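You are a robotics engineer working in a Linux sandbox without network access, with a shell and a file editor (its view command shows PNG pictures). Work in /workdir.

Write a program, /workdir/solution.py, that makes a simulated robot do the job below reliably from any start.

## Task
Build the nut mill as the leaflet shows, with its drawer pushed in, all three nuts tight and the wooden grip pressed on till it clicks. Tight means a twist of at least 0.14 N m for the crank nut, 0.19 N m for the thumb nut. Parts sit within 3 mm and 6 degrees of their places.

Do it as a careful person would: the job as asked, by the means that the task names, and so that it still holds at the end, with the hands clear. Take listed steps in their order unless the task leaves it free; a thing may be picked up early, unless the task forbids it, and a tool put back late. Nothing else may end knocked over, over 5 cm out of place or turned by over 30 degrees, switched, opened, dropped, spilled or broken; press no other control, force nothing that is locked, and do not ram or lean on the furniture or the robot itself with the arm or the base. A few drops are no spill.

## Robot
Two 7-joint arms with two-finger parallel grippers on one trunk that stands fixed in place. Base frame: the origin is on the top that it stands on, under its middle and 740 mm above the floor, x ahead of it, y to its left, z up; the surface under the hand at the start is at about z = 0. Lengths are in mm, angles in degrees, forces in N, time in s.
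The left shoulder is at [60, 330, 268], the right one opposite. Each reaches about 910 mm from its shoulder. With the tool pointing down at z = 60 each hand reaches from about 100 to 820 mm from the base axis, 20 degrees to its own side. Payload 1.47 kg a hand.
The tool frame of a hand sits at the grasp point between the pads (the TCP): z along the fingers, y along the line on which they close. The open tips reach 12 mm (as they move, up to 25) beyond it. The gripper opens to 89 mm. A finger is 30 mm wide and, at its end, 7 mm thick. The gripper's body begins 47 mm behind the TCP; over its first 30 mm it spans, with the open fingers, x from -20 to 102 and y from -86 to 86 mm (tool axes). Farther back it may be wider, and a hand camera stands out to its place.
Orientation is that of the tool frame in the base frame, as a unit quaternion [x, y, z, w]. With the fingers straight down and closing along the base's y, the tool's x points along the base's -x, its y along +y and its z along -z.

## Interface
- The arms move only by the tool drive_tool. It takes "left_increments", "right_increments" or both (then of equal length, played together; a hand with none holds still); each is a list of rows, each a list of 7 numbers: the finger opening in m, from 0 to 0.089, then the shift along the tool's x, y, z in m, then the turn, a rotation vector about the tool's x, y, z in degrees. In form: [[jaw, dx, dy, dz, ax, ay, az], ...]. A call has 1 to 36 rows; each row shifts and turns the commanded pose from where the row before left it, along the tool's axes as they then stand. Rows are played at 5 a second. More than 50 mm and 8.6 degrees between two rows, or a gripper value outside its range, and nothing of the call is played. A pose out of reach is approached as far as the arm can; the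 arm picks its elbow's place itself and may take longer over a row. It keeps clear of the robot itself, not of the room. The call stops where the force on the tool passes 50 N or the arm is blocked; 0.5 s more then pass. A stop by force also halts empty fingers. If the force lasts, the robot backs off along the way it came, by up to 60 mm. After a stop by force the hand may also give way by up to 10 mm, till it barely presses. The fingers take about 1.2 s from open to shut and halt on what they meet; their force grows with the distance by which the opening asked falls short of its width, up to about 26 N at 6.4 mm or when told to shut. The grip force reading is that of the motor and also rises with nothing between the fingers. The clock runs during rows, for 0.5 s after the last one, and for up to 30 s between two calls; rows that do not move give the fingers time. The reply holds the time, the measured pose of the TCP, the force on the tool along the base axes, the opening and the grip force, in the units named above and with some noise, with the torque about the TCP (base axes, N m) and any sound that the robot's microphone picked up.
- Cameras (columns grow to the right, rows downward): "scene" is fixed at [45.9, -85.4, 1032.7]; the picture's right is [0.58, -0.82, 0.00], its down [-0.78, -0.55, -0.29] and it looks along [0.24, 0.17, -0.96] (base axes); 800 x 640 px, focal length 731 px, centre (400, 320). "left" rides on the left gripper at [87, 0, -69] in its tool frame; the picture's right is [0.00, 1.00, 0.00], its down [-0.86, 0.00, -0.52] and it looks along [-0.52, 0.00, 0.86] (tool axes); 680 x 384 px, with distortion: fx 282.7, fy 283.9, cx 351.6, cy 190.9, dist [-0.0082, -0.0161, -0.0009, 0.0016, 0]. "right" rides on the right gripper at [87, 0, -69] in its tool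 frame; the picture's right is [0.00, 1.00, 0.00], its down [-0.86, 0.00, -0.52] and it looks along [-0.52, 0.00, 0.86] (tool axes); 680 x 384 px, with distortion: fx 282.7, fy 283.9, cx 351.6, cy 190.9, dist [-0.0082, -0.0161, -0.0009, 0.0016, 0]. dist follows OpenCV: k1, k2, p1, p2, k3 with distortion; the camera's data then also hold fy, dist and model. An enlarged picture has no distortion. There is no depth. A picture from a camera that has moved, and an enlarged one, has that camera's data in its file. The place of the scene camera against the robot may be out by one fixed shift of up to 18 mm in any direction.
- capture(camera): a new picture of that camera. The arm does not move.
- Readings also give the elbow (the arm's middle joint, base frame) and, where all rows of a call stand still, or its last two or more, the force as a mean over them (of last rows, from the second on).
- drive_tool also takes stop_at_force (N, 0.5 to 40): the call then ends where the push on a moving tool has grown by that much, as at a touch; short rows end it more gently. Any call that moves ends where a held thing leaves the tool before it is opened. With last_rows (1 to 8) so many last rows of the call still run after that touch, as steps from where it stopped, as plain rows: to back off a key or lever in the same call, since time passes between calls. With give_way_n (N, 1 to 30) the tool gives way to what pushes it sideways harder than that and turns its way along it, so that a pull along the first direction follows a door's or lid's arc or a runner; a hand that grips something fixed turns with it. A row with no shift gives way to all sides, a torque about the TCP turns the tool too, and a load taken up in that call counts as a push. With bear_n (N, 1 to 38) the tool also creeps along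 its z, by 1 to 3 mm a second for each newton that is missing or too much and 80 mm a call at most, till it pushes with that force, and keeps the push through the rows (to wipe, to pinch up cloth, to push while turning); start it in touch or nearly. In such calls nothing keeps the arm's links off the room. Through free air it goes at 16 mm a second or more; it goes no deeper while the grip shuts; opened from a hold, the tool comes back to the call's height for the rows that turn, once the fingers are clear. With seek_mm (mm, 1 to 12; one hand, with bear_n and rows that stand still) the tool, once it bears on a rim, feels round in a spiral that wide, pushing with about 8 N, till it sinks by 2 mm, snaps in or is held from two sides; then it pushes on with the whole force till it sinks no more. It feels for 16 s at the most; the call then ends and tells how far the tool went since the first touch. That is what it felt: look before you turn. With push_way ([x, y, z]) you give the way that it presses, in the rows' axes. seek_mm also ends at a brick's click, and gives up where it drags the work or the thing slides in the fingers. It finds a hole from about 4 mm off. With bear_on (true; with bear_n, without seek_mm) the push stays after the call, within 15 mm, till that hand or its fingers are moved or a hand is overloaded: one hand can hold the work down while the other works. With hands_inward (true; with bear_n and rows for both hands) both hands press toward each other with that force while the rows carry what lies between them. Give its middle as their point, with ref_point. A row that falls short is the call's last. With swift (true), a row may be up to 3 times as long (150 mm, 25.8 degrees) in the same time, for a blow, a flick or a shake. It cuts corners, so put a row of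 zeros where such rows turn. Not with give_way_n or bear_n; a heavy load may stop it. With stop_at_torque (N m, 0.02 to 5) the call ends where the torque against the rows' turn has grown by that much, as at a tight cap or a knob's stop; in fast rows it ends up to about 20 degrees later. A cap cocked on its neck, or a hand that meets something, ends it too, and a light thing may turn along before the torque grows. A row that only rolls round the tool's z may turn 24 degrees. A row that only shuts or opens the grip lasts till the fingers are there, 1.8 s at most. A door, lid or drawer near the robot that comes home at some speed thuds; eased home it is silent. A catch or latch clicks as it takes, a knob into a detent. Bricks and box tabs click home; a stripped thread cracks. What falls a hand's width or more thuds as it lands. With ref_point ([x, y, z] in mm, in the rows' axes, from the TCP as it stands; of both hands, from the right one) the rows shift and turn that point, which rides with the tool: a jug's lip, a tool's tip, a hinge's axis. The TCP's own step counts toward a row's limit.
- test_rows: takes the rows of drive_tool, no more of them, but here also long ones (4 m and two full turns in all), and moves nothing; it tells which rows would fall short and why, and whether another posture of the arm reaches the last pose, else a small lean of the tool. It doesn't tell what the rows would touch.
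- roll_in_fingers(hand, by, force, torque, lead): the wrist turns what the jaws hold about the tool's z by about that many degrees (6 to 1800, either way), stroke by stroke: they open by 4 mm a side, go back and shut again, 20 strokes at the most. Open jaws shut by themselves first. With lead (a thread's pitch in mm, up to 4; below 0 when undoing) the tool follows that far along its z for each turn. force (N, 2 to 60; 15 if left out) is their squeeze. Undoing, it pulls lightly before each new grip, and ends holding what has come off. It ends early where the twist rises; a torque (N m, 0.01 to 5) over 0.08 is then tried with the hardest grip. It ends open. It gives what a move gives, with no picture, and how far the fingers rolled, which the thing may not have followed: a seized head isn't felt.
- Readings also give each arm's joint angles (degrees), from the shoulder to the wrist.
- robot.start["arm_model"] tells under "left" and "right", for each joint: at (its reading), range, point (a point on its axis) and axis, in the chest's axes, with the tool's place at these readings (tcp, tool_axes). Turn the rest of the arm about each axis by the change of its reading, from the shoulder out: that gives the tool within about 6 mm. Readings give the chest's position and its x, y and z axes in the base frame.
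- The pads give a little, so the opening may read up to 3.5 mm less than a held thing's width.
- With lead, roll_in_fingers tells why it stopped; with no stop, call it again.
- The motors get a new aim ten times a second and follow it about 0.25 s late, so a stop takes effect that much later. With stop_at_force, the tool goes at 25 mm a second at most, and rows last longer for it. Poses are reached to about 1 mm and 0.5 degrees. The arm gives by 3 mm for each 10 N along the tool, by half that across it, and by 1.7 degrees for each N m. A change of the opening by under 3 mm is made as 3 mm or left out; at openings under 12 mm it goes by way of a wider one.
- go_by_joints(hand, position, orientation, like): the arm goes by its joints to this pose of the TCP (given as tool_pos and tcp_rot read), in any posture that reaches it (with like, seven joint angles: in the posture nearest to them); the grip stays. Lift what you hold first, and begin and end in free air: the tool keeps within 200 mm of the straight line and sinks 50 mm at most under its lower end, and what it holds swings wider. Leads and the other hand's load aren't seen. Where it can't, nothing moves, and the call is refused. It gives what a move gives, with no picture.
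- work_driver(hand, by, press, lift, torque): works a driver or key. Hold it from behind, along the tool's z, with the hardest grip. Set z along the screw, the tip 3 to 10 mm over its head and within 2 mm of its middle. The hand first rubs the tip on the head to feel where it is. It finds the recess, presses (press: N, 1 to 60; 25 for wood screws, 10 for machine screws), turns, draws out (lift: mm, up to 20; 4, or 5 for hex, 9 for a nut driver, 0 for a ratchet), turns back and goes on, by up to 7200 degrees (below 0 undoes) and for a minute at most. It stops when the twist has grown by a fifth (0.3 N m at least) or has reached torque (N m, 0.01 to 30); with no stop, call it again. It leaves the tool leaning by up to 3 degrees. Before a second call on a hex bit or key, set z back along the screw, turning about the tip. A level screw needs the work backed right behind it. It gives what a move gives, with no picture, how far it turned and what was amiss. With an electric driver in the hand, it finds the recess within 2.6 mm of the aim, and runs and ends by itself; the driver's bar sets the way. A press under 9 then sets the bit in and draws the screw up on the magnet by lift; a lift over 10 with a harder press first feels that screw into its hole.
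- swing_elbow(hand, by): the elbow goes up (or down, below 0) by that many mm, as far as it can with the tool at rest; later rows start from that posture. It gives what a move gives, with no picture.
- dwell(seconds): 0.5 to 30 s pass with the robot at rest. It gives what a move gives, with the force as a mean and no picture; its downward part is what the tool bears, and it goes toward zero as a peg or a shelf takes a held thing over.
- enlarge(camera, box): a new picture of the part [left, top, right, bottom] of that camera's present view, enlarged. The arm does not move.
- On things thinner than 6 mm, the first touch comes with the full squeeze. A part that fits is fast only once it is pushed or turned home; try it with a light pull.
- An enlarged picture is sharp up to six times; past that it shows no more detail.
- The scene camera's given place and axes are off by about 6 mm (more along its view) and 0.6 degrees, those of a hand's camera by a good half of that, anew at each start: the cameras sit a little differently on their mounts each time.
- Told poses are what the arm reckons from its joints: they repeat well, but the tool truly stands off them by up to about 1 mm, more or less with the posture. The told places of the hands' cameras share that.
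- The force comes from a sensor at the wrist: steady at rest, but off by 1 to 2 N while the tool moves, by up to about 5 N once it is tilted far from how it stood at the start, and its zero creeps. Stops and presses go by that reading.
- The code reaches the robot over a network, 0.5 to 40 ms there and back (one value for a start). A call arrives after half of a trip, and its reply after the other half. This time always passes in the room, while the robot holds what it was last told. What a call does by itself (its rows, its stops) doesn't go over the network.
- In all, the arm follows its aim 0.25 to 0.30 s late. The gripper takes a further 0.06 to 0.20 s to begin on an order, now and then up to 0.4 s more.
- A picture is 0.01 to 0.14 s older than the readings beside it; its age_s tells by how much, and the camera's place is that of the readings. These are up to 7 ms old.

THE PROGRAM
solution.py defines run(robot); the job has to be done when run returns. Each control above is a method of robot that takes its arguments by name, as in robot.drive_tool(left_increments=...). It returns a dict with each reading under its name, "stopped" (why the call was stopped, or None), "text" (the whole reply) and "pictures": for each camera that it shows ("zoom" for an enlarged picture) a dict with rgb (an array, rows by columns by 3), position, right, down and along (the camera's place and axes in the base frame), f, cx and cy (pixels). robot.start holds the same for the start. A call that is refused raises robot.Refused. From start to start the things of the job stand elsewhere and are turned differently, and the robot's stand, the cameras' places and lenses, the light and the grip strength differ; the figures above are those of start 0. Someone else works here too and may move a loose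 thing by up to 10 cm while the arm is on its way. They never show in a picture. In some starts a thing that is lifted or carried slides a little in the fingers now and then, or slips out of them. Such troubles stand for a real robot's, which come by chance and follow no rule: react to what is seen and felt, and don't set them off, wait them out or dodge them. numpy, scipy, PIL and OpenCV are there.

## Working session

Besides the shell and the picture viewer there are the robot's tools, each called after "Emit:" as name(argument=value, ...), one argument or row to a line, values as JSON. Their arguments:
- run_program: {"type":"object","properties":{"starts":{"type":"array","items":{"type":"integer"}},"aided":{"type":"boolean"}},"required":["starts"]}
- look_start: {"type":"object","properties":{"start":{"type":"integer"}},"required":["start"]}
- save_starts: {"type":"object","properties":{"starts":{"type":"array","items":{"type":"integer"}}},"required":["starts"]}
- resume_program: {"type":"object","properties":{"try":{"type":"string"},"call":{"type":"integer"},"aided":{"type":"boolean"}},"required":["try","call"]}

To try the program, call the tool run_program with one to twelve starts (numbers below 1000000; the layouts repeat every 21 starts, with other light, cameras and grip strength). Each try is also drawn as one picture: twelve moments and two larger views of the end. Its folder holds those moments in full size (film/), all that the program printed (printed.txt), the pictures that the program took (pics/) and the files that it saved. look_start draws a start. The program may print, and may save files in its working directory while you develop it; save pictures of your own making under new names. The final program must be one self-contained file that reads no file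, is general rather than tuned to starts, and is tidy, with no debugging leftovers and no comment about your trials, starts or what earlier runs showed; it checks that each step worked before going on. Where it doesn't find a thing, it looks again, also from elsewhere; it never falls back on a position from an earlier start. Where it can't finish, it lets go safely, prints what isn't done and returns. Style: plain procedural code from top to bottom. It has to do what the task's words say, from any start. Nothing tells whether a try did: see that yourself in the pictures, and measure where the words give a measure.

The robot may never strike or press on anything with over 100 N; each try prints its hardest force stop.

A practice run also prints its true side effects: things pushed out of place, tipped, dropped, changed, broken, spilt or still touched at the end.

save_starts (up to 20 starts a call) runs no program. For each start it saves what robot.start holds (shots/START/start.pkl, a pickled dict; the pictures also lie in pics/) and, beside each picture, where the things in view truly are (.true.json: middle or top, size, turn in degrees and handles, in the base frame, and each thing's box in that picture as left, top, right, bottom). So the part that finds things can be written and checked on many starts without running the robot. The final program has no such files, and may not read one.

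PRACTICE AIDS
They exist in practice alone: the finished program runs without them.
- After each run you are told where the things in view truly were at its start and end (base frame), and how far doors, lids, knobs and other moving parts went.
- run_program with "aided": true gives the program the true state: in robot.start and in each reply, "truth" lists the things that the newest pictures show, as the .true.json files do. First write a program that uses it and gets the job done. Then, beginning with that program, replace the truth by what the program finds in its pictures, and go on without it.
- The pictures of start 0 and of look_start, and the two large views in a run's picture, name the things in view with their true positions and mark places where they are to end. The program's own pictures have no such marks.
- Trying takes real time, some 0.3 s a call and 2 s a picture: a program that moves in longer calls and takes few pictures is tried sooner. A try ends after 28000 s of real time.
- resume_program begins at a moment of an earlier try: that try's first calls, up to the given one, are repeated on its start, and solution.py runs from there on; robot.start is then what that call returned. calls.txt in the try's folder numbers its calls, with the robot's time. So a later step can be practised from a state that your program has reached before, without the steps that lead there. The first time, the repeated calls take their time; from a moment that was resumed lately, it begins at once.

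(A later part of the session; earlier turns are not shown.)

View /workdir/dev/ov0.png

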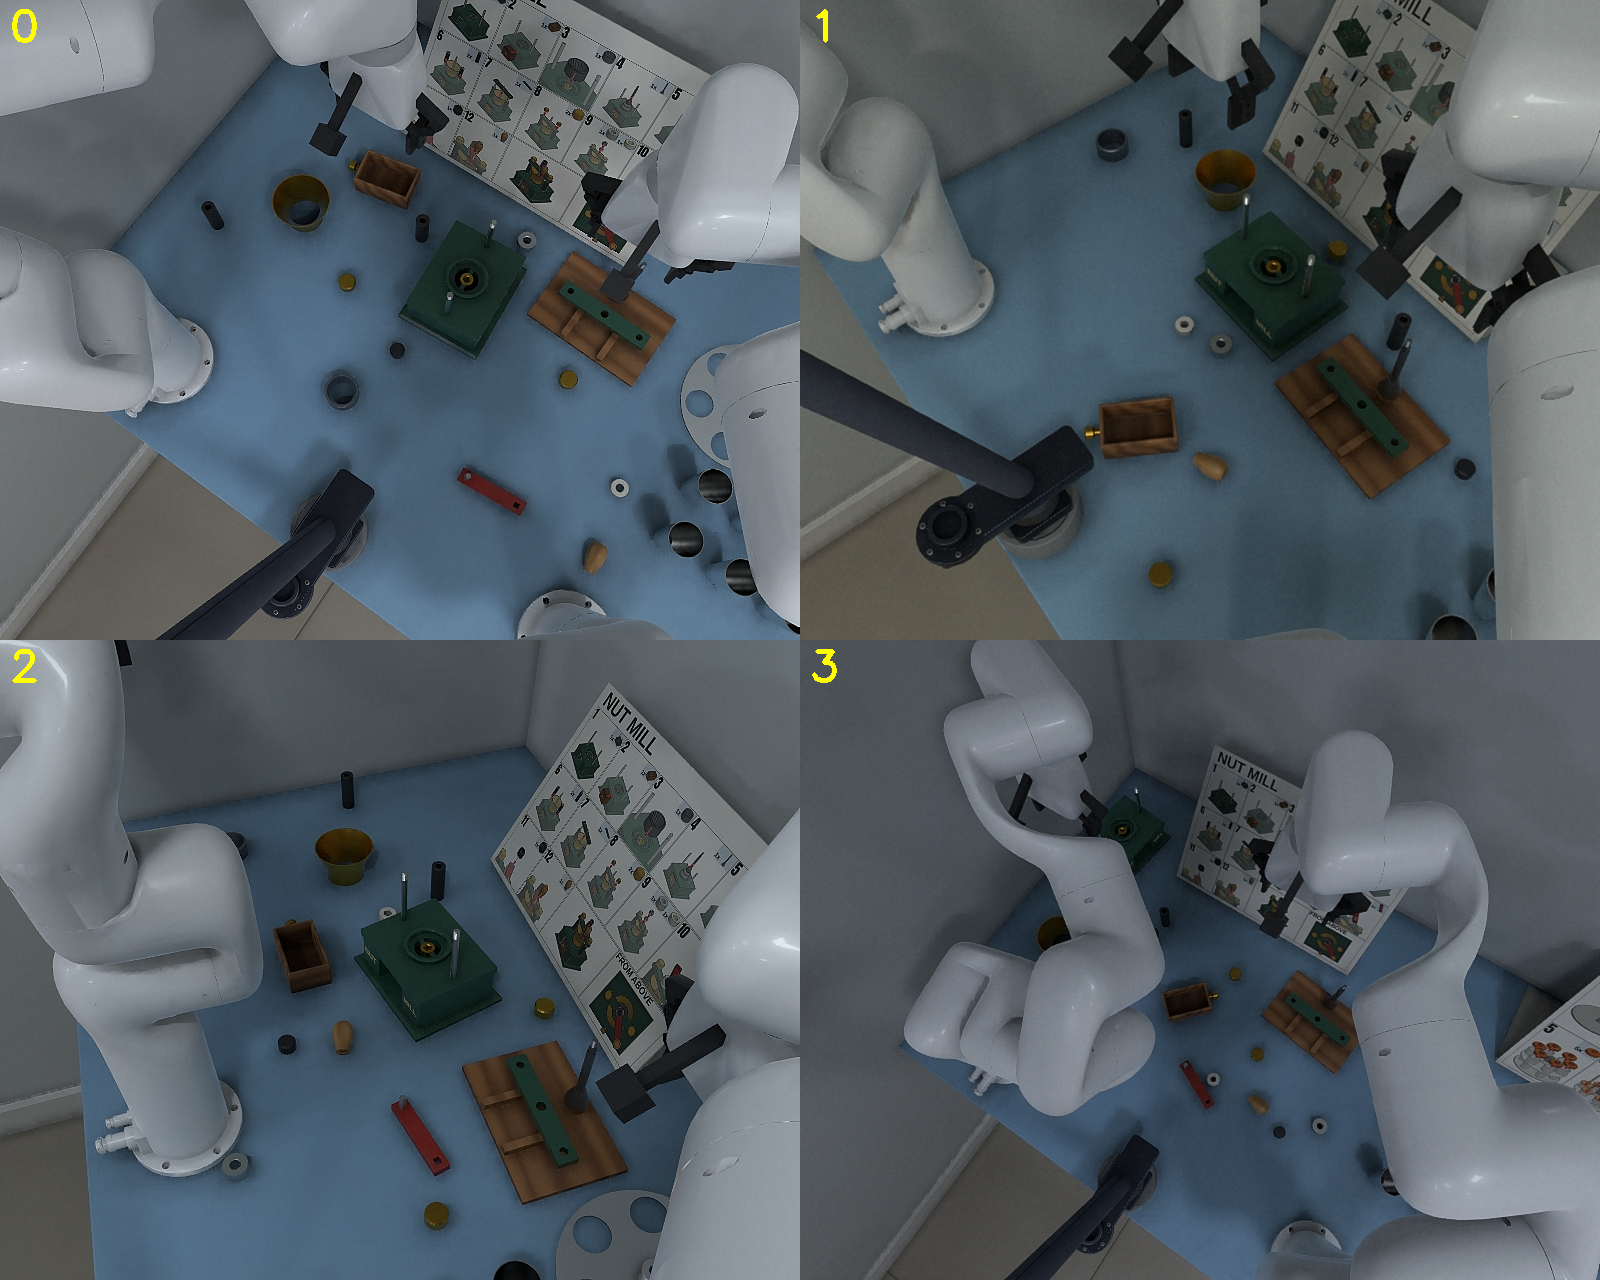

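View /workdir/dev/ov1.png

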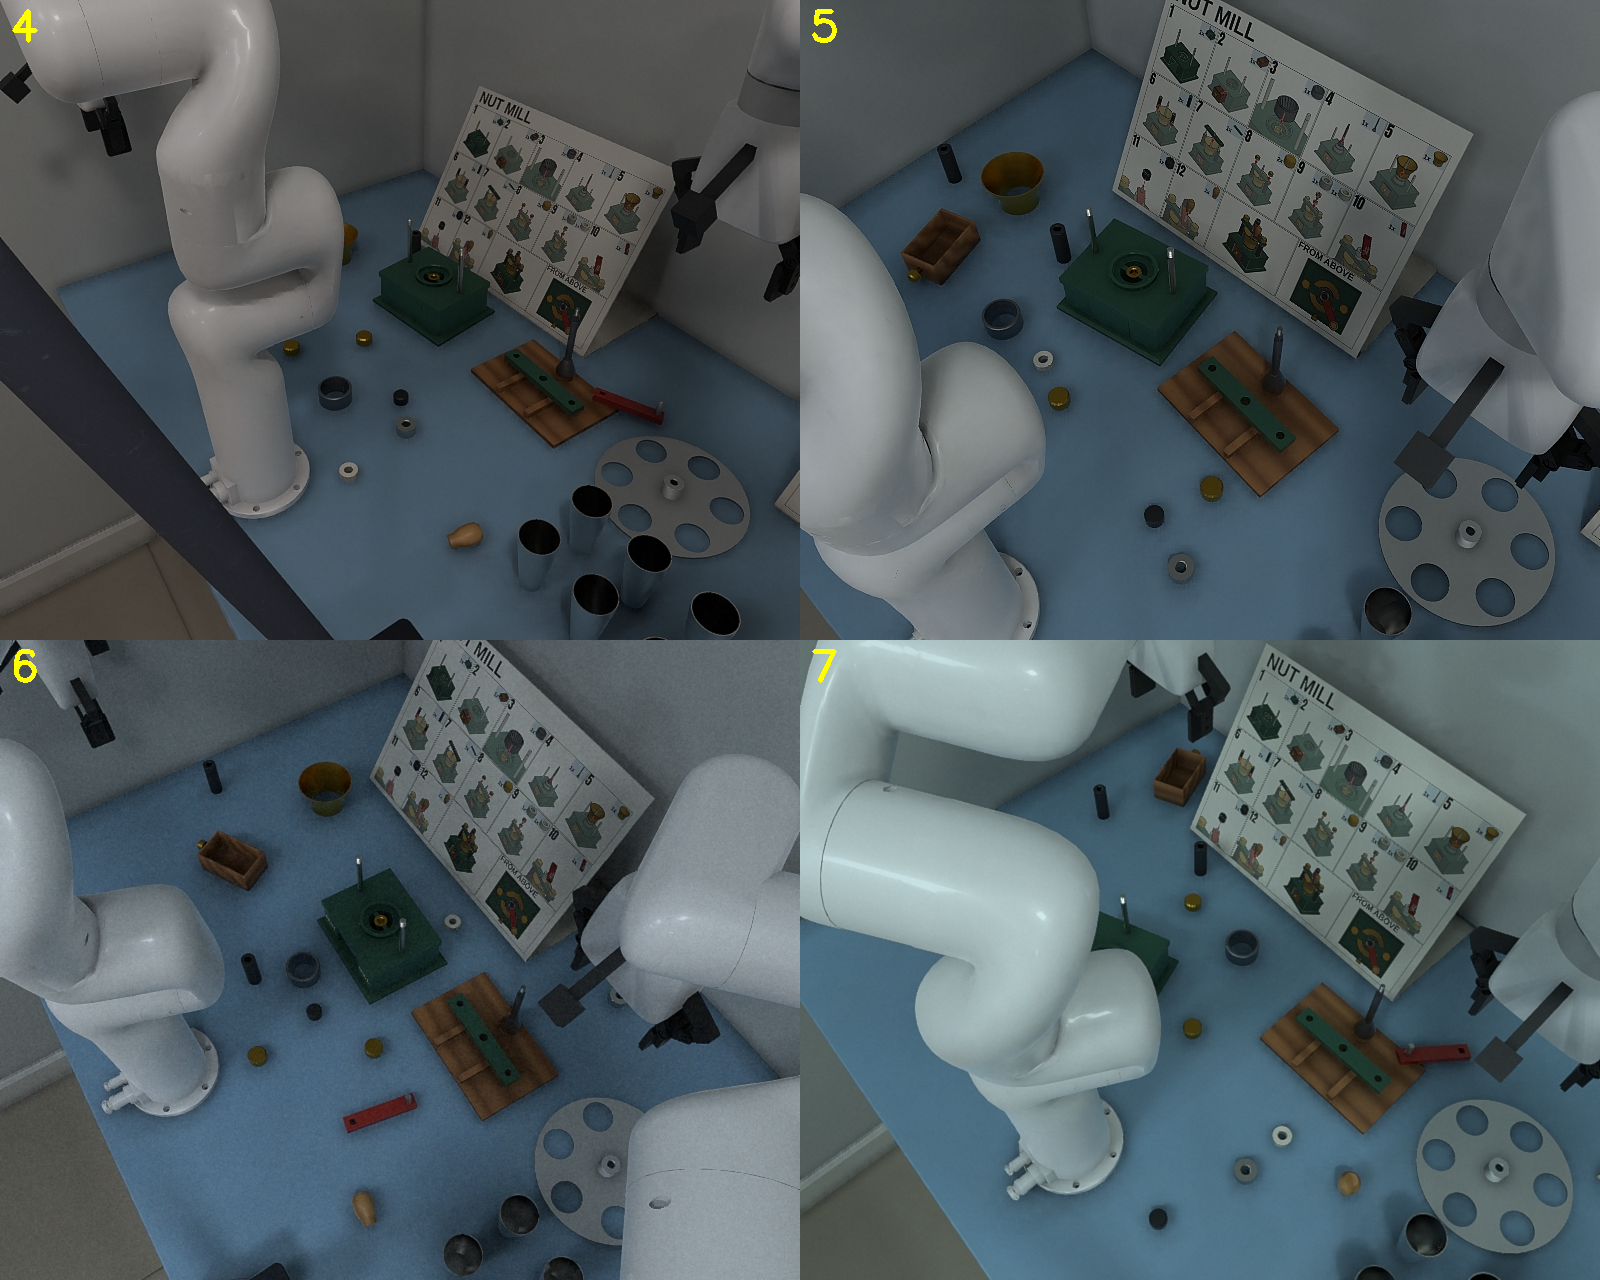

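View /workdir/dev/ov2.png

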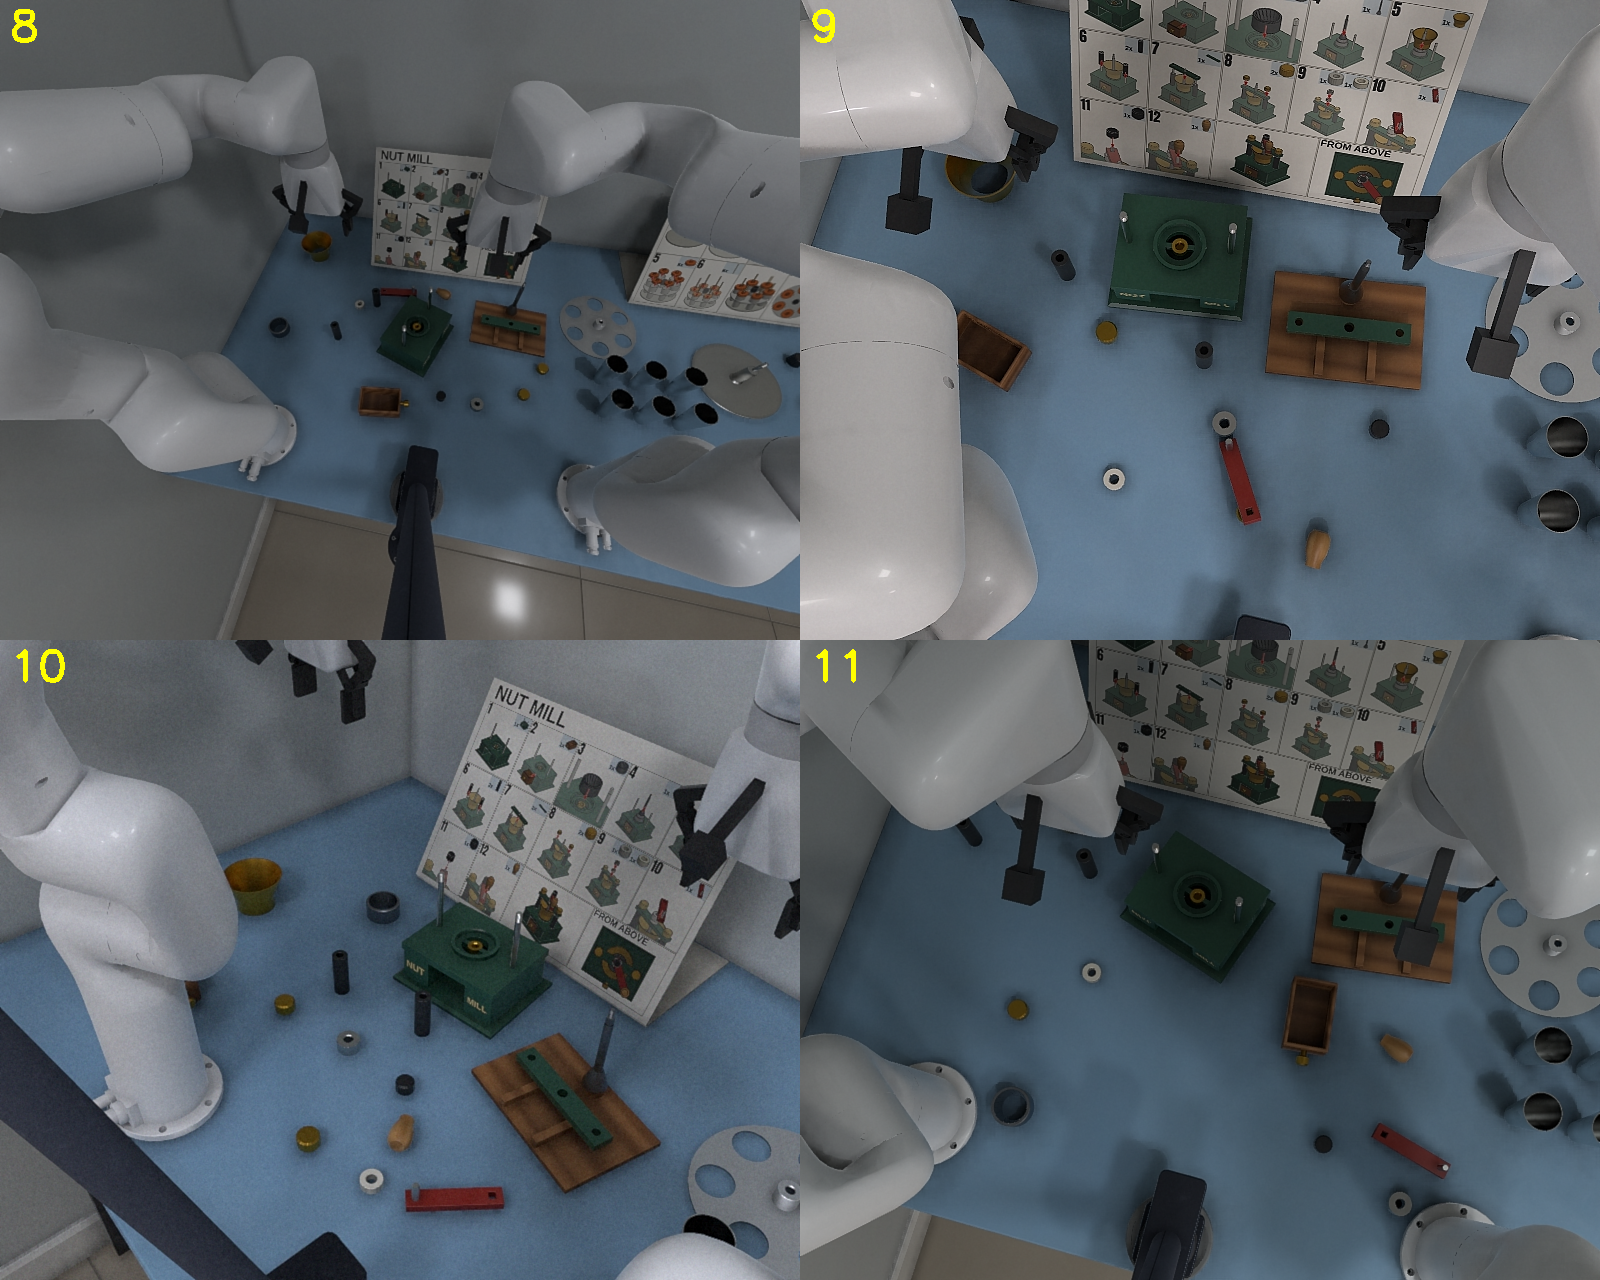

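View /workdir/dev/ov3.png

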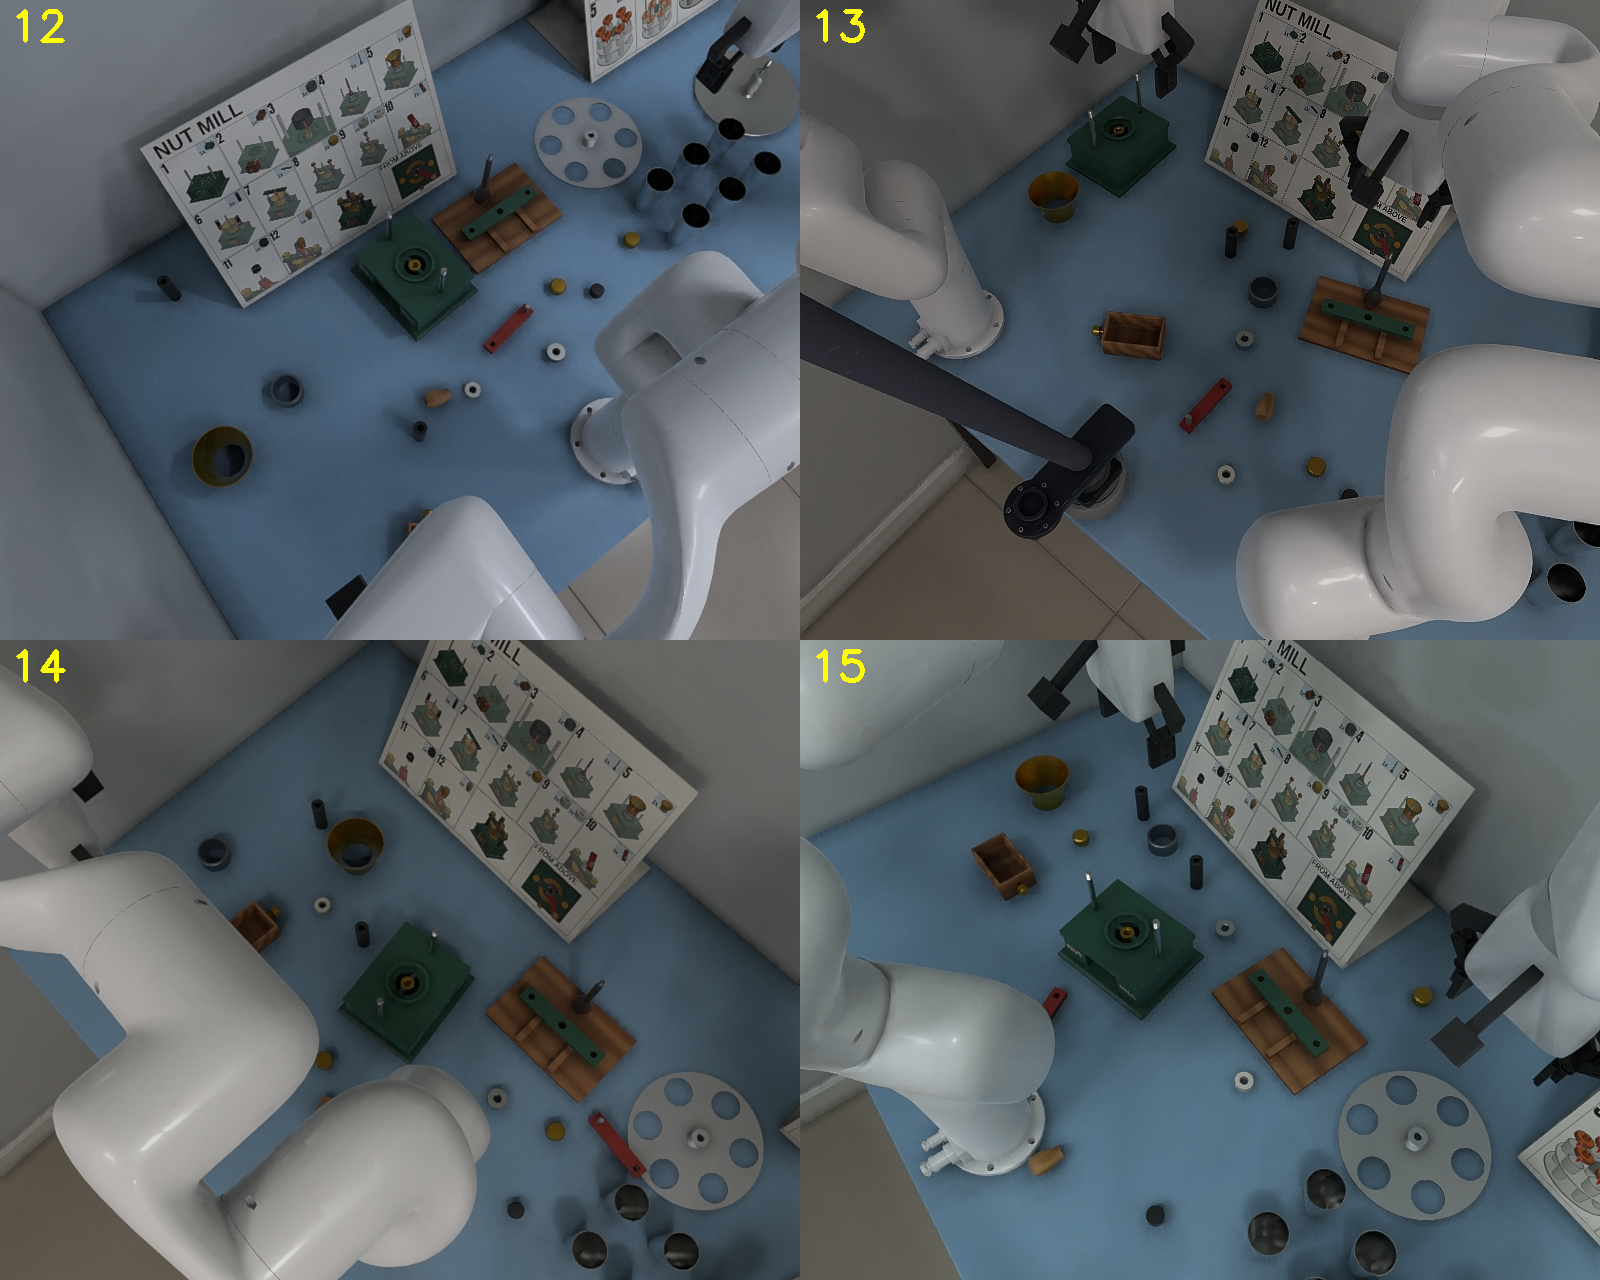

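View /workdir/dev/ov4.png

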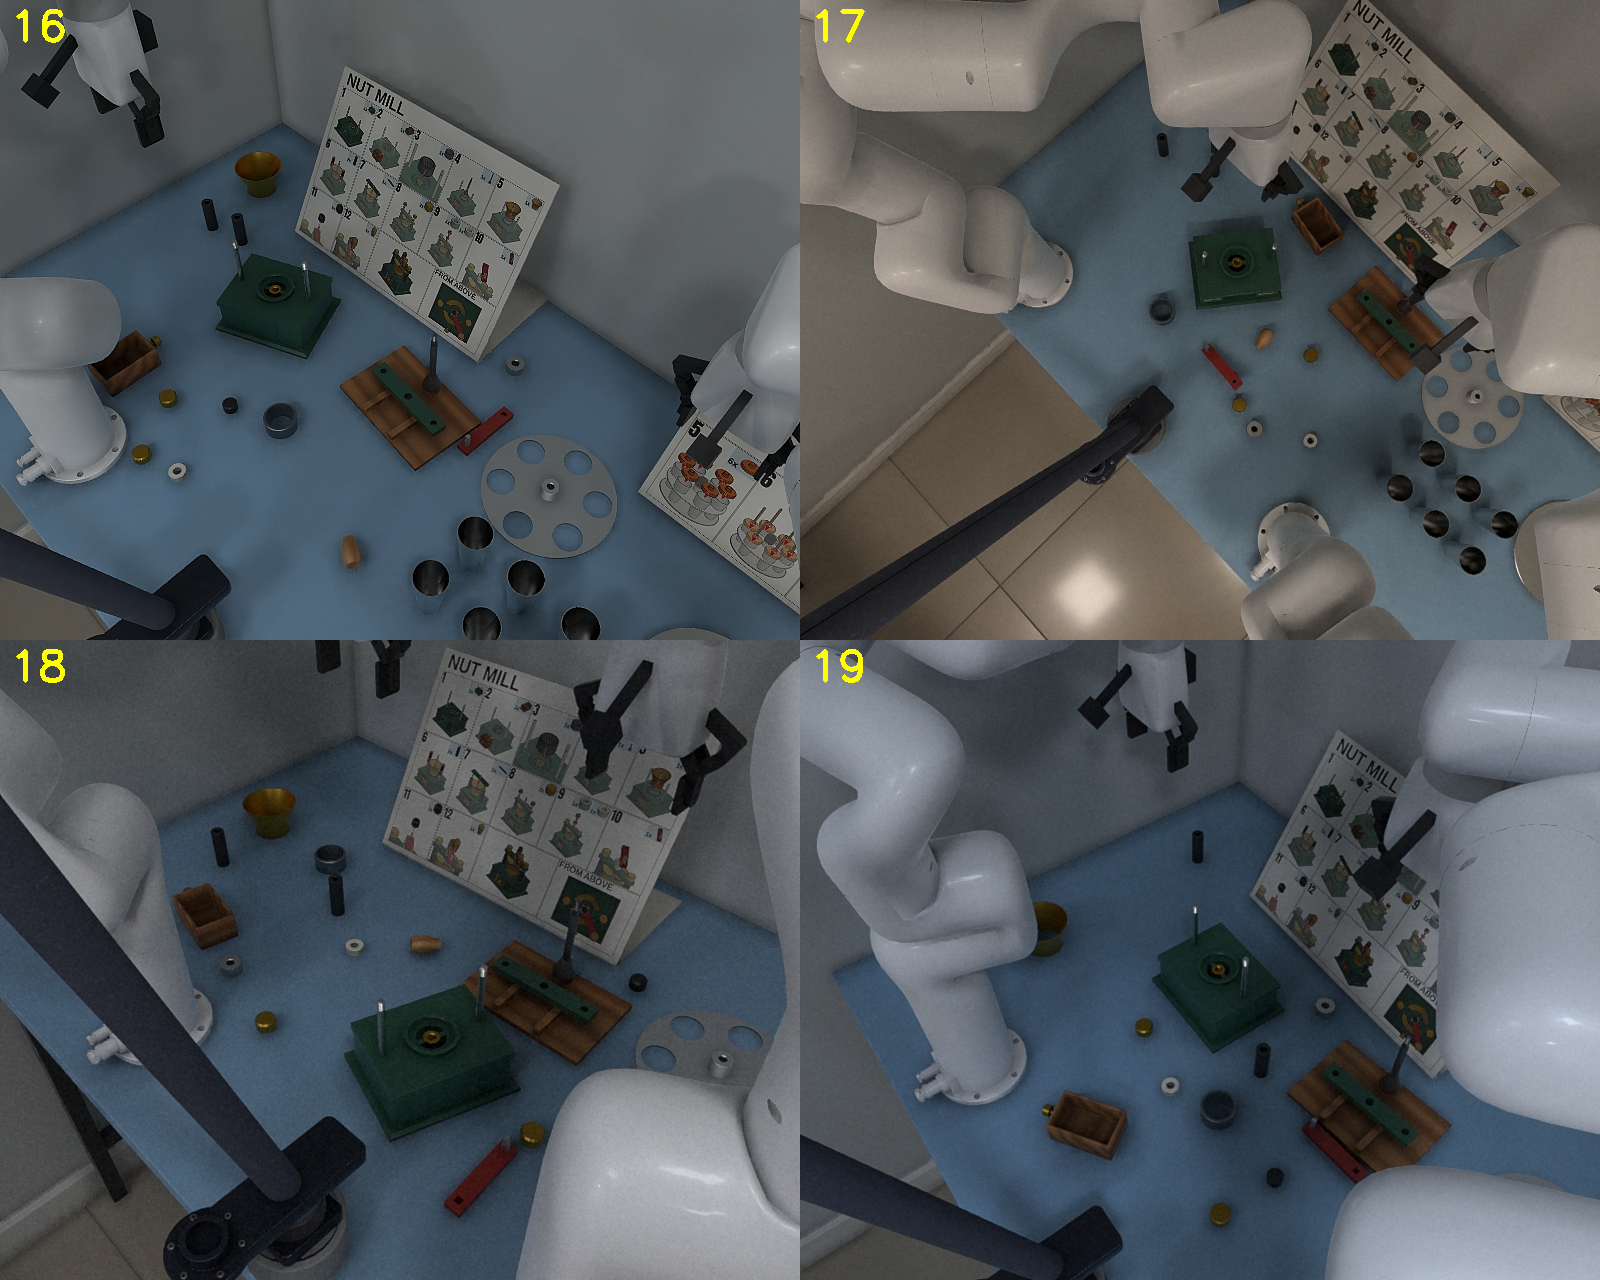

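```bash
cd /workdir; cat > solution.py <<'E'
import numpy as np, cv2
def run(robot):
    k=0
    for box in [(350,0,520,136),(440,40,610,176),(520,100,690,236),(310,70,480,206),(400,120,570,256),(480,170,650,306),(310,140,480,276),(420,210,600,354)]:
        r=robot.enlarge(camera='scene',box=list(box))
        print(r['text'])
        p=r['pictures']['zoom']; print({a:b for a,b in p.items() if a!='rgb'},p['rgb'].shape)
E
```

```text
(no output)
```

Emit:
run_program(
  starts=[5],
)

```text
start 5: the program ran to its end; ended at 0 s after 8 calls; force stops 0; side effects: none; picture: runs/003_start5/film.png
truly, at the start (base frame, mm): mill body middle [444.0, 494.0, 73.0], turned 101.0 degrees; meal drawer middle [311.0, 735.0, 19.0], turned -74.0 degrees; burr ring middle [304.0, 592.0, 12.0], turned 175.0 degrees; cone shaft middle [464.0, 283.0, 73.0], turned -96.0 degrees; brass hopper middle [452.0, 742.0, 26.0], turned -64.0 degrees; bridge bar middle [419.0, 288.0, 23.0], turned -96.0 degrees; nylon bush middle [302.0, 511.0, 5.0], turned 166.0 degrees; knurled collar middle [234.0, 210.0, 8.0], turned 53.0 degrees; crank arm middle [192.0, 531.0, 16.0], turned 83.0 degrees; long spacer middle [426.0, 618.0, 30.0], turned -157.0 degrees; long spacer middle [415.0, 842.0, 30.0], turned 175.0 degrees; wooden grip middle [166.0, 424.0, 12.0], turned 136.0 degrees; crank nut middle [254.0, 271.0, 9.0], turned 140.0 degrees; thumb nut middle [279.0, 455.0, 9.0], turned 20.0 degrees; thumb nut middle [320.0, 247.0, 9.0], turned 79.0 degrees; kulfi mould middle [321.0, 26.0, 43.0], turned 90.0 degrees
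truly, at the end (base frame, mm): mill body middle [444.0, 494.0, 73.0], turned 101.0 degrees; meal drawer middle [311.0, 735.0, 19.0], turned -74.0 degrees; burr ring middle [304.0, 592.0, 12.0], turned 175.0 degrees; cone shaft middle [464.0, 283.0, 73.0], turned -96.0 degrees; brass hopper middle [452.0, 742.0, 26.0], turned -64.0 degrees; bridge bar middle [419.0, 288.0, 23.0], turned -96.0 degrees; nylon bush middle [302.0, 511.0, 5.0], turned 166.0 degrees; knurled collar middle [234.0, 210.0, 8.0], turned 53.0 degrees; crank arm middle [192.0, 531.0, 16.0], turned 83.0 degrees; long spacer middle [426.0, 618.0, 30.0], turned -157.0 degrees; long spacer middle [415.0, 842.0, 30.0], turned 175.0 degrees; wooden grip middle [166.0, 424.0, 12.0], turned 136.0 degrees; crank nut middle [254.0, 271.0, 9.0], turned 140.0 degrees; thumb nut middle [279.0, 455.0, 9.0], turned 20.0 degrees; thumb nut middle [320.0, 247.0, 9.0], turned 79.0 degrees; kulfi mould middle [321.0, 26.0, 43.0], turned 90.0 degrees
4.71 times; it has an f, cx and cy of its own
{'position': array([ 52. ,  -1.9, 881.2]), 'right': array([ 0.6995, -0.7146,  0.    ]), 'down': array([-0.5925, -0.58  , -0.5591]), 'along': array([ 0.3996,  0.3911, -0.8291]), 'f': 3943.5, 'cx': 235.3, 'cy': 1505.9, 'age_s': 0.122} (640, 800, 3)
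4.71 times; it has an f, cx and cy of its own
{'position': array([ 52. ,  -1.9, 881.2]), 'right': array([ 0.6995, -0.7146,  0.    ]), 'down': array([-0.5925, -0.58  , -0.5591]), 'along': array([ 0.3996,  0.3911, -0.8291]), 'f': 3943.5, 'cx': -188.2, 'cy': 1317.6, 'age_s': 0.075} (640, 800, 3)
4.71 times; it has an f, cx and cy of its own
{'position': array([ 52. ,  -1.9, 881.2]), 'right': array([ 0.6995, -0.7146,  0.    ]), 'down': array([-0.5925, -0.58  , -0.5591]), 'along': array([ 0.3996,  0.3911, -0.8291]), 'f': 3943.5, 'cx': -564.7, 'cy': 1035.3, 'age_s': 0.105} (640, 800, 3)
4.71 times; it has an f, cx and cy of its own
{'position': array([ 52. ,  -1.9, 881.2]), 'right': array([ 0.6995, -0.7146,  0.    ]), 'down': array([-0.5925, -0.58  , -0.5591]), 'along': array([ 0.3996,  0.3911, -0.8291]), 'f': 3943.5, 'cx': 423.5, 'cy': 1176.5, 'age_s': 0.125} (640, 800, 3)
4.71 times; it has an f, cx and cy of its own
{'position': array([ 52. ,  -1.9, 881.2]), 'right': array([ 0.6995, -0.7146,  0.    ]), 'down': array([-0.5925, -0.58  , -0.5591]), 'along': array([ 0.3996,  0.3911, -0.8291]), 'f': 3943.5, 'cx': 0.0, 'cy': 941.2, 'age_s': 0.079} (640, 800, 3)
4.71 times; it has an f, cx and cy of its own
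{'position': array([ 52. ,  -1.9, 881.2]), 'right': array([ 0.6995, -0.7146,  0.    ]), 'down': array([-0.5925, -0.58  , -0.5591]), 'along': array([ 0.3996,  0.3911, -0.8291]), 'f': 3943.5, 'cx': -376.5, 'cy': 705.9, 'age_s': 0.109} (640, 800, 3)
4.71 times; it has an f, cx and cy of its own
{'position': array([ 52. ,  -1.9, 881.2]), 'right': array([ 0.6995, -0.7146,  0.    ]), 'down': array([-0.5925, -0.58  , -0.5591]), 'along': array([ 0.3996,  0.3911, -0.8291]), 'f': 3943.5, 'cx': 423.5, 'cy': 847.1, 'age_s': 0.119} (640, 800, 3)
4.44 times; it has an f, cx and cy of its own
{'position': array([ 52. ,  -1.9, 881.2]), 'right': array([ 0.6995, -0.7146,  0.    ]), 'down': array([-0.5925, -0.58  , -0.5591]), 'along': array([ 0.3996,  0.3911, -0.8291]), 'f': 3724.4, 'cx': -88.9, 'cy': 488.9, 'age_s': 0.082} (640, 800, 3)
```

```bash
cd /workdir; ls -R runs/003_start5; cat runs/003_start5/calls.txt; python3 -c "
import cv2,numpy as np,glob
f=sorted(glob.glob('runs/003_start5/pics/*zoom*.png'))
ims=[np.clip(cv2.imread(a)*1.6,0,255).astype('u1') for a in f]
cv2.imwrite('dev/l0.png',np.vstack([np.hstack(ims[0:2]),np.hstack(ims[2:4])]))
cv2.imwrite('dev/l1.png',np.vstack([np.hstack(ims[4:6]),np.hstack(ims[6:8])]))
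"
```

```text
runs/003_start5:
calls.txt
film
film.png
pics
printed.txt
solution.py

runs/003_start5/film:
00_0s.png
01_0s.png
02_0s.png
03_0s.png
04_0s.png
05_0s.png
06_0s.png
07_0s.png
08_0s.png
09_0s.png
10_0s.png
11_0s.png

runs/003_start5/pics:
000_left.json
000_left.png
000_right.json
000_right.png
000_scene.json
000_scene.png
001_zoom.json
001_zoom.png
002_zoom.json
002_zoom.png
003_zoom.json
003_zoom.png
004_zoom.json
004_zoom.png
005_zoom.json
005_zoom.png
006_zoom.json
006_zoom.png
007_zoom.json
007_zoom.png
008_zoom.json
008_zoom.png
1 0.1 s enlarge
2 0.1 s enlarge
3 0.1 s enlarge
4 0.1 s enlarge
5 0.1 s enlarge
6 0.2 s enlarge
7 0.2 s enlarge
8 0.2 s enlarge
```

View /workdir/dev/l0.png

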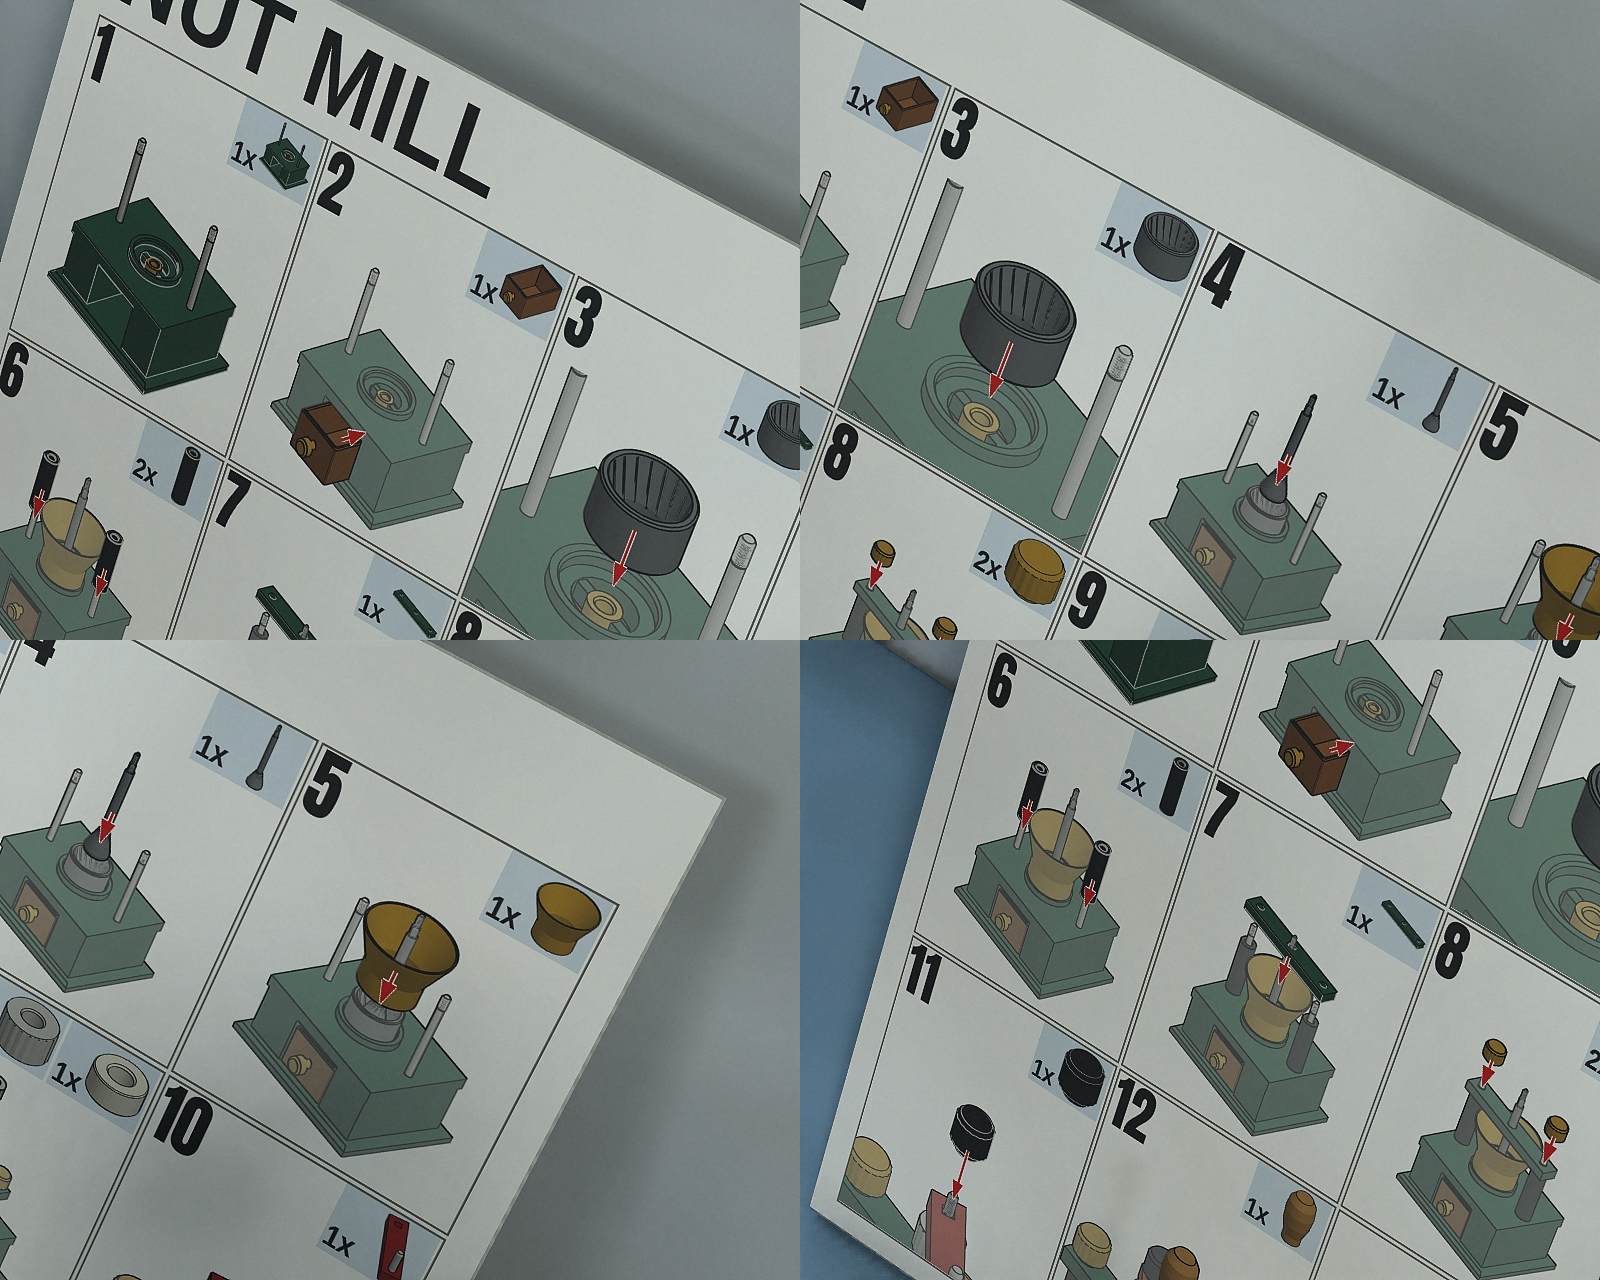

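View /workdir/dev/l1.png

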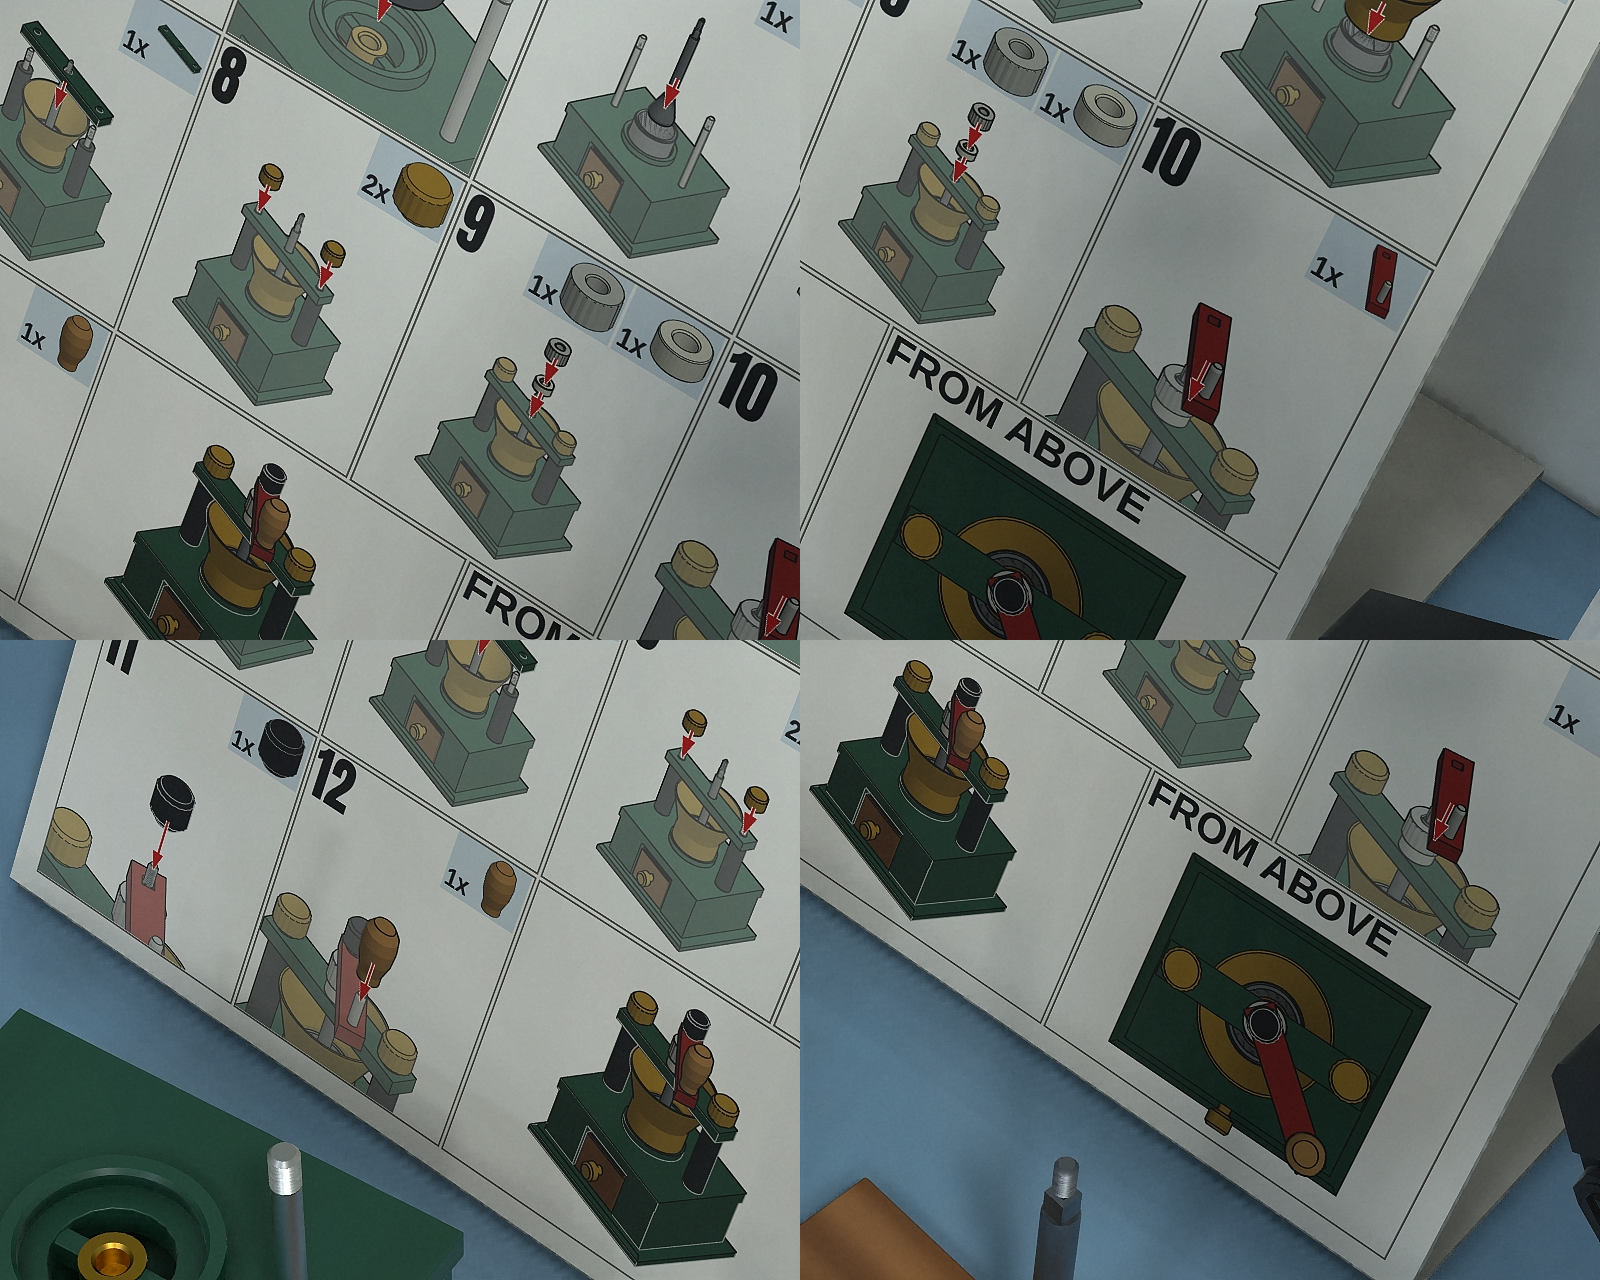

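```bash
cd /workdir
cat > solution.py <<'E'
import numpy as np, cv2, json
def run(robot):
    print(json.dumps(robot.start['truth'])[:3000])
    p=robot.start['pictures']['scene']
    for t in robot.start['truth'] if isinstance(robot.start['truth'],list) else robot.start['truth']['things']:
        c=np.array(t['centre'])-p['position']
        u=p['cx']+p['f']*c@p['right']/(c@p['along']); v=p['cy']+p['f']*c@p['down']/(c@p['along'])
        w=max(67,max(t['size'])*0.8)
        try:
            r=robot.enlarge(camera='scene',box=[int(u-w),int(v-w*.8),int(u+w),int(v+w*.8)])
            print(t['name'],r['text'])
        except robot.Refused as e: print(t['name'],e)
E
```

```text
(no output)
```

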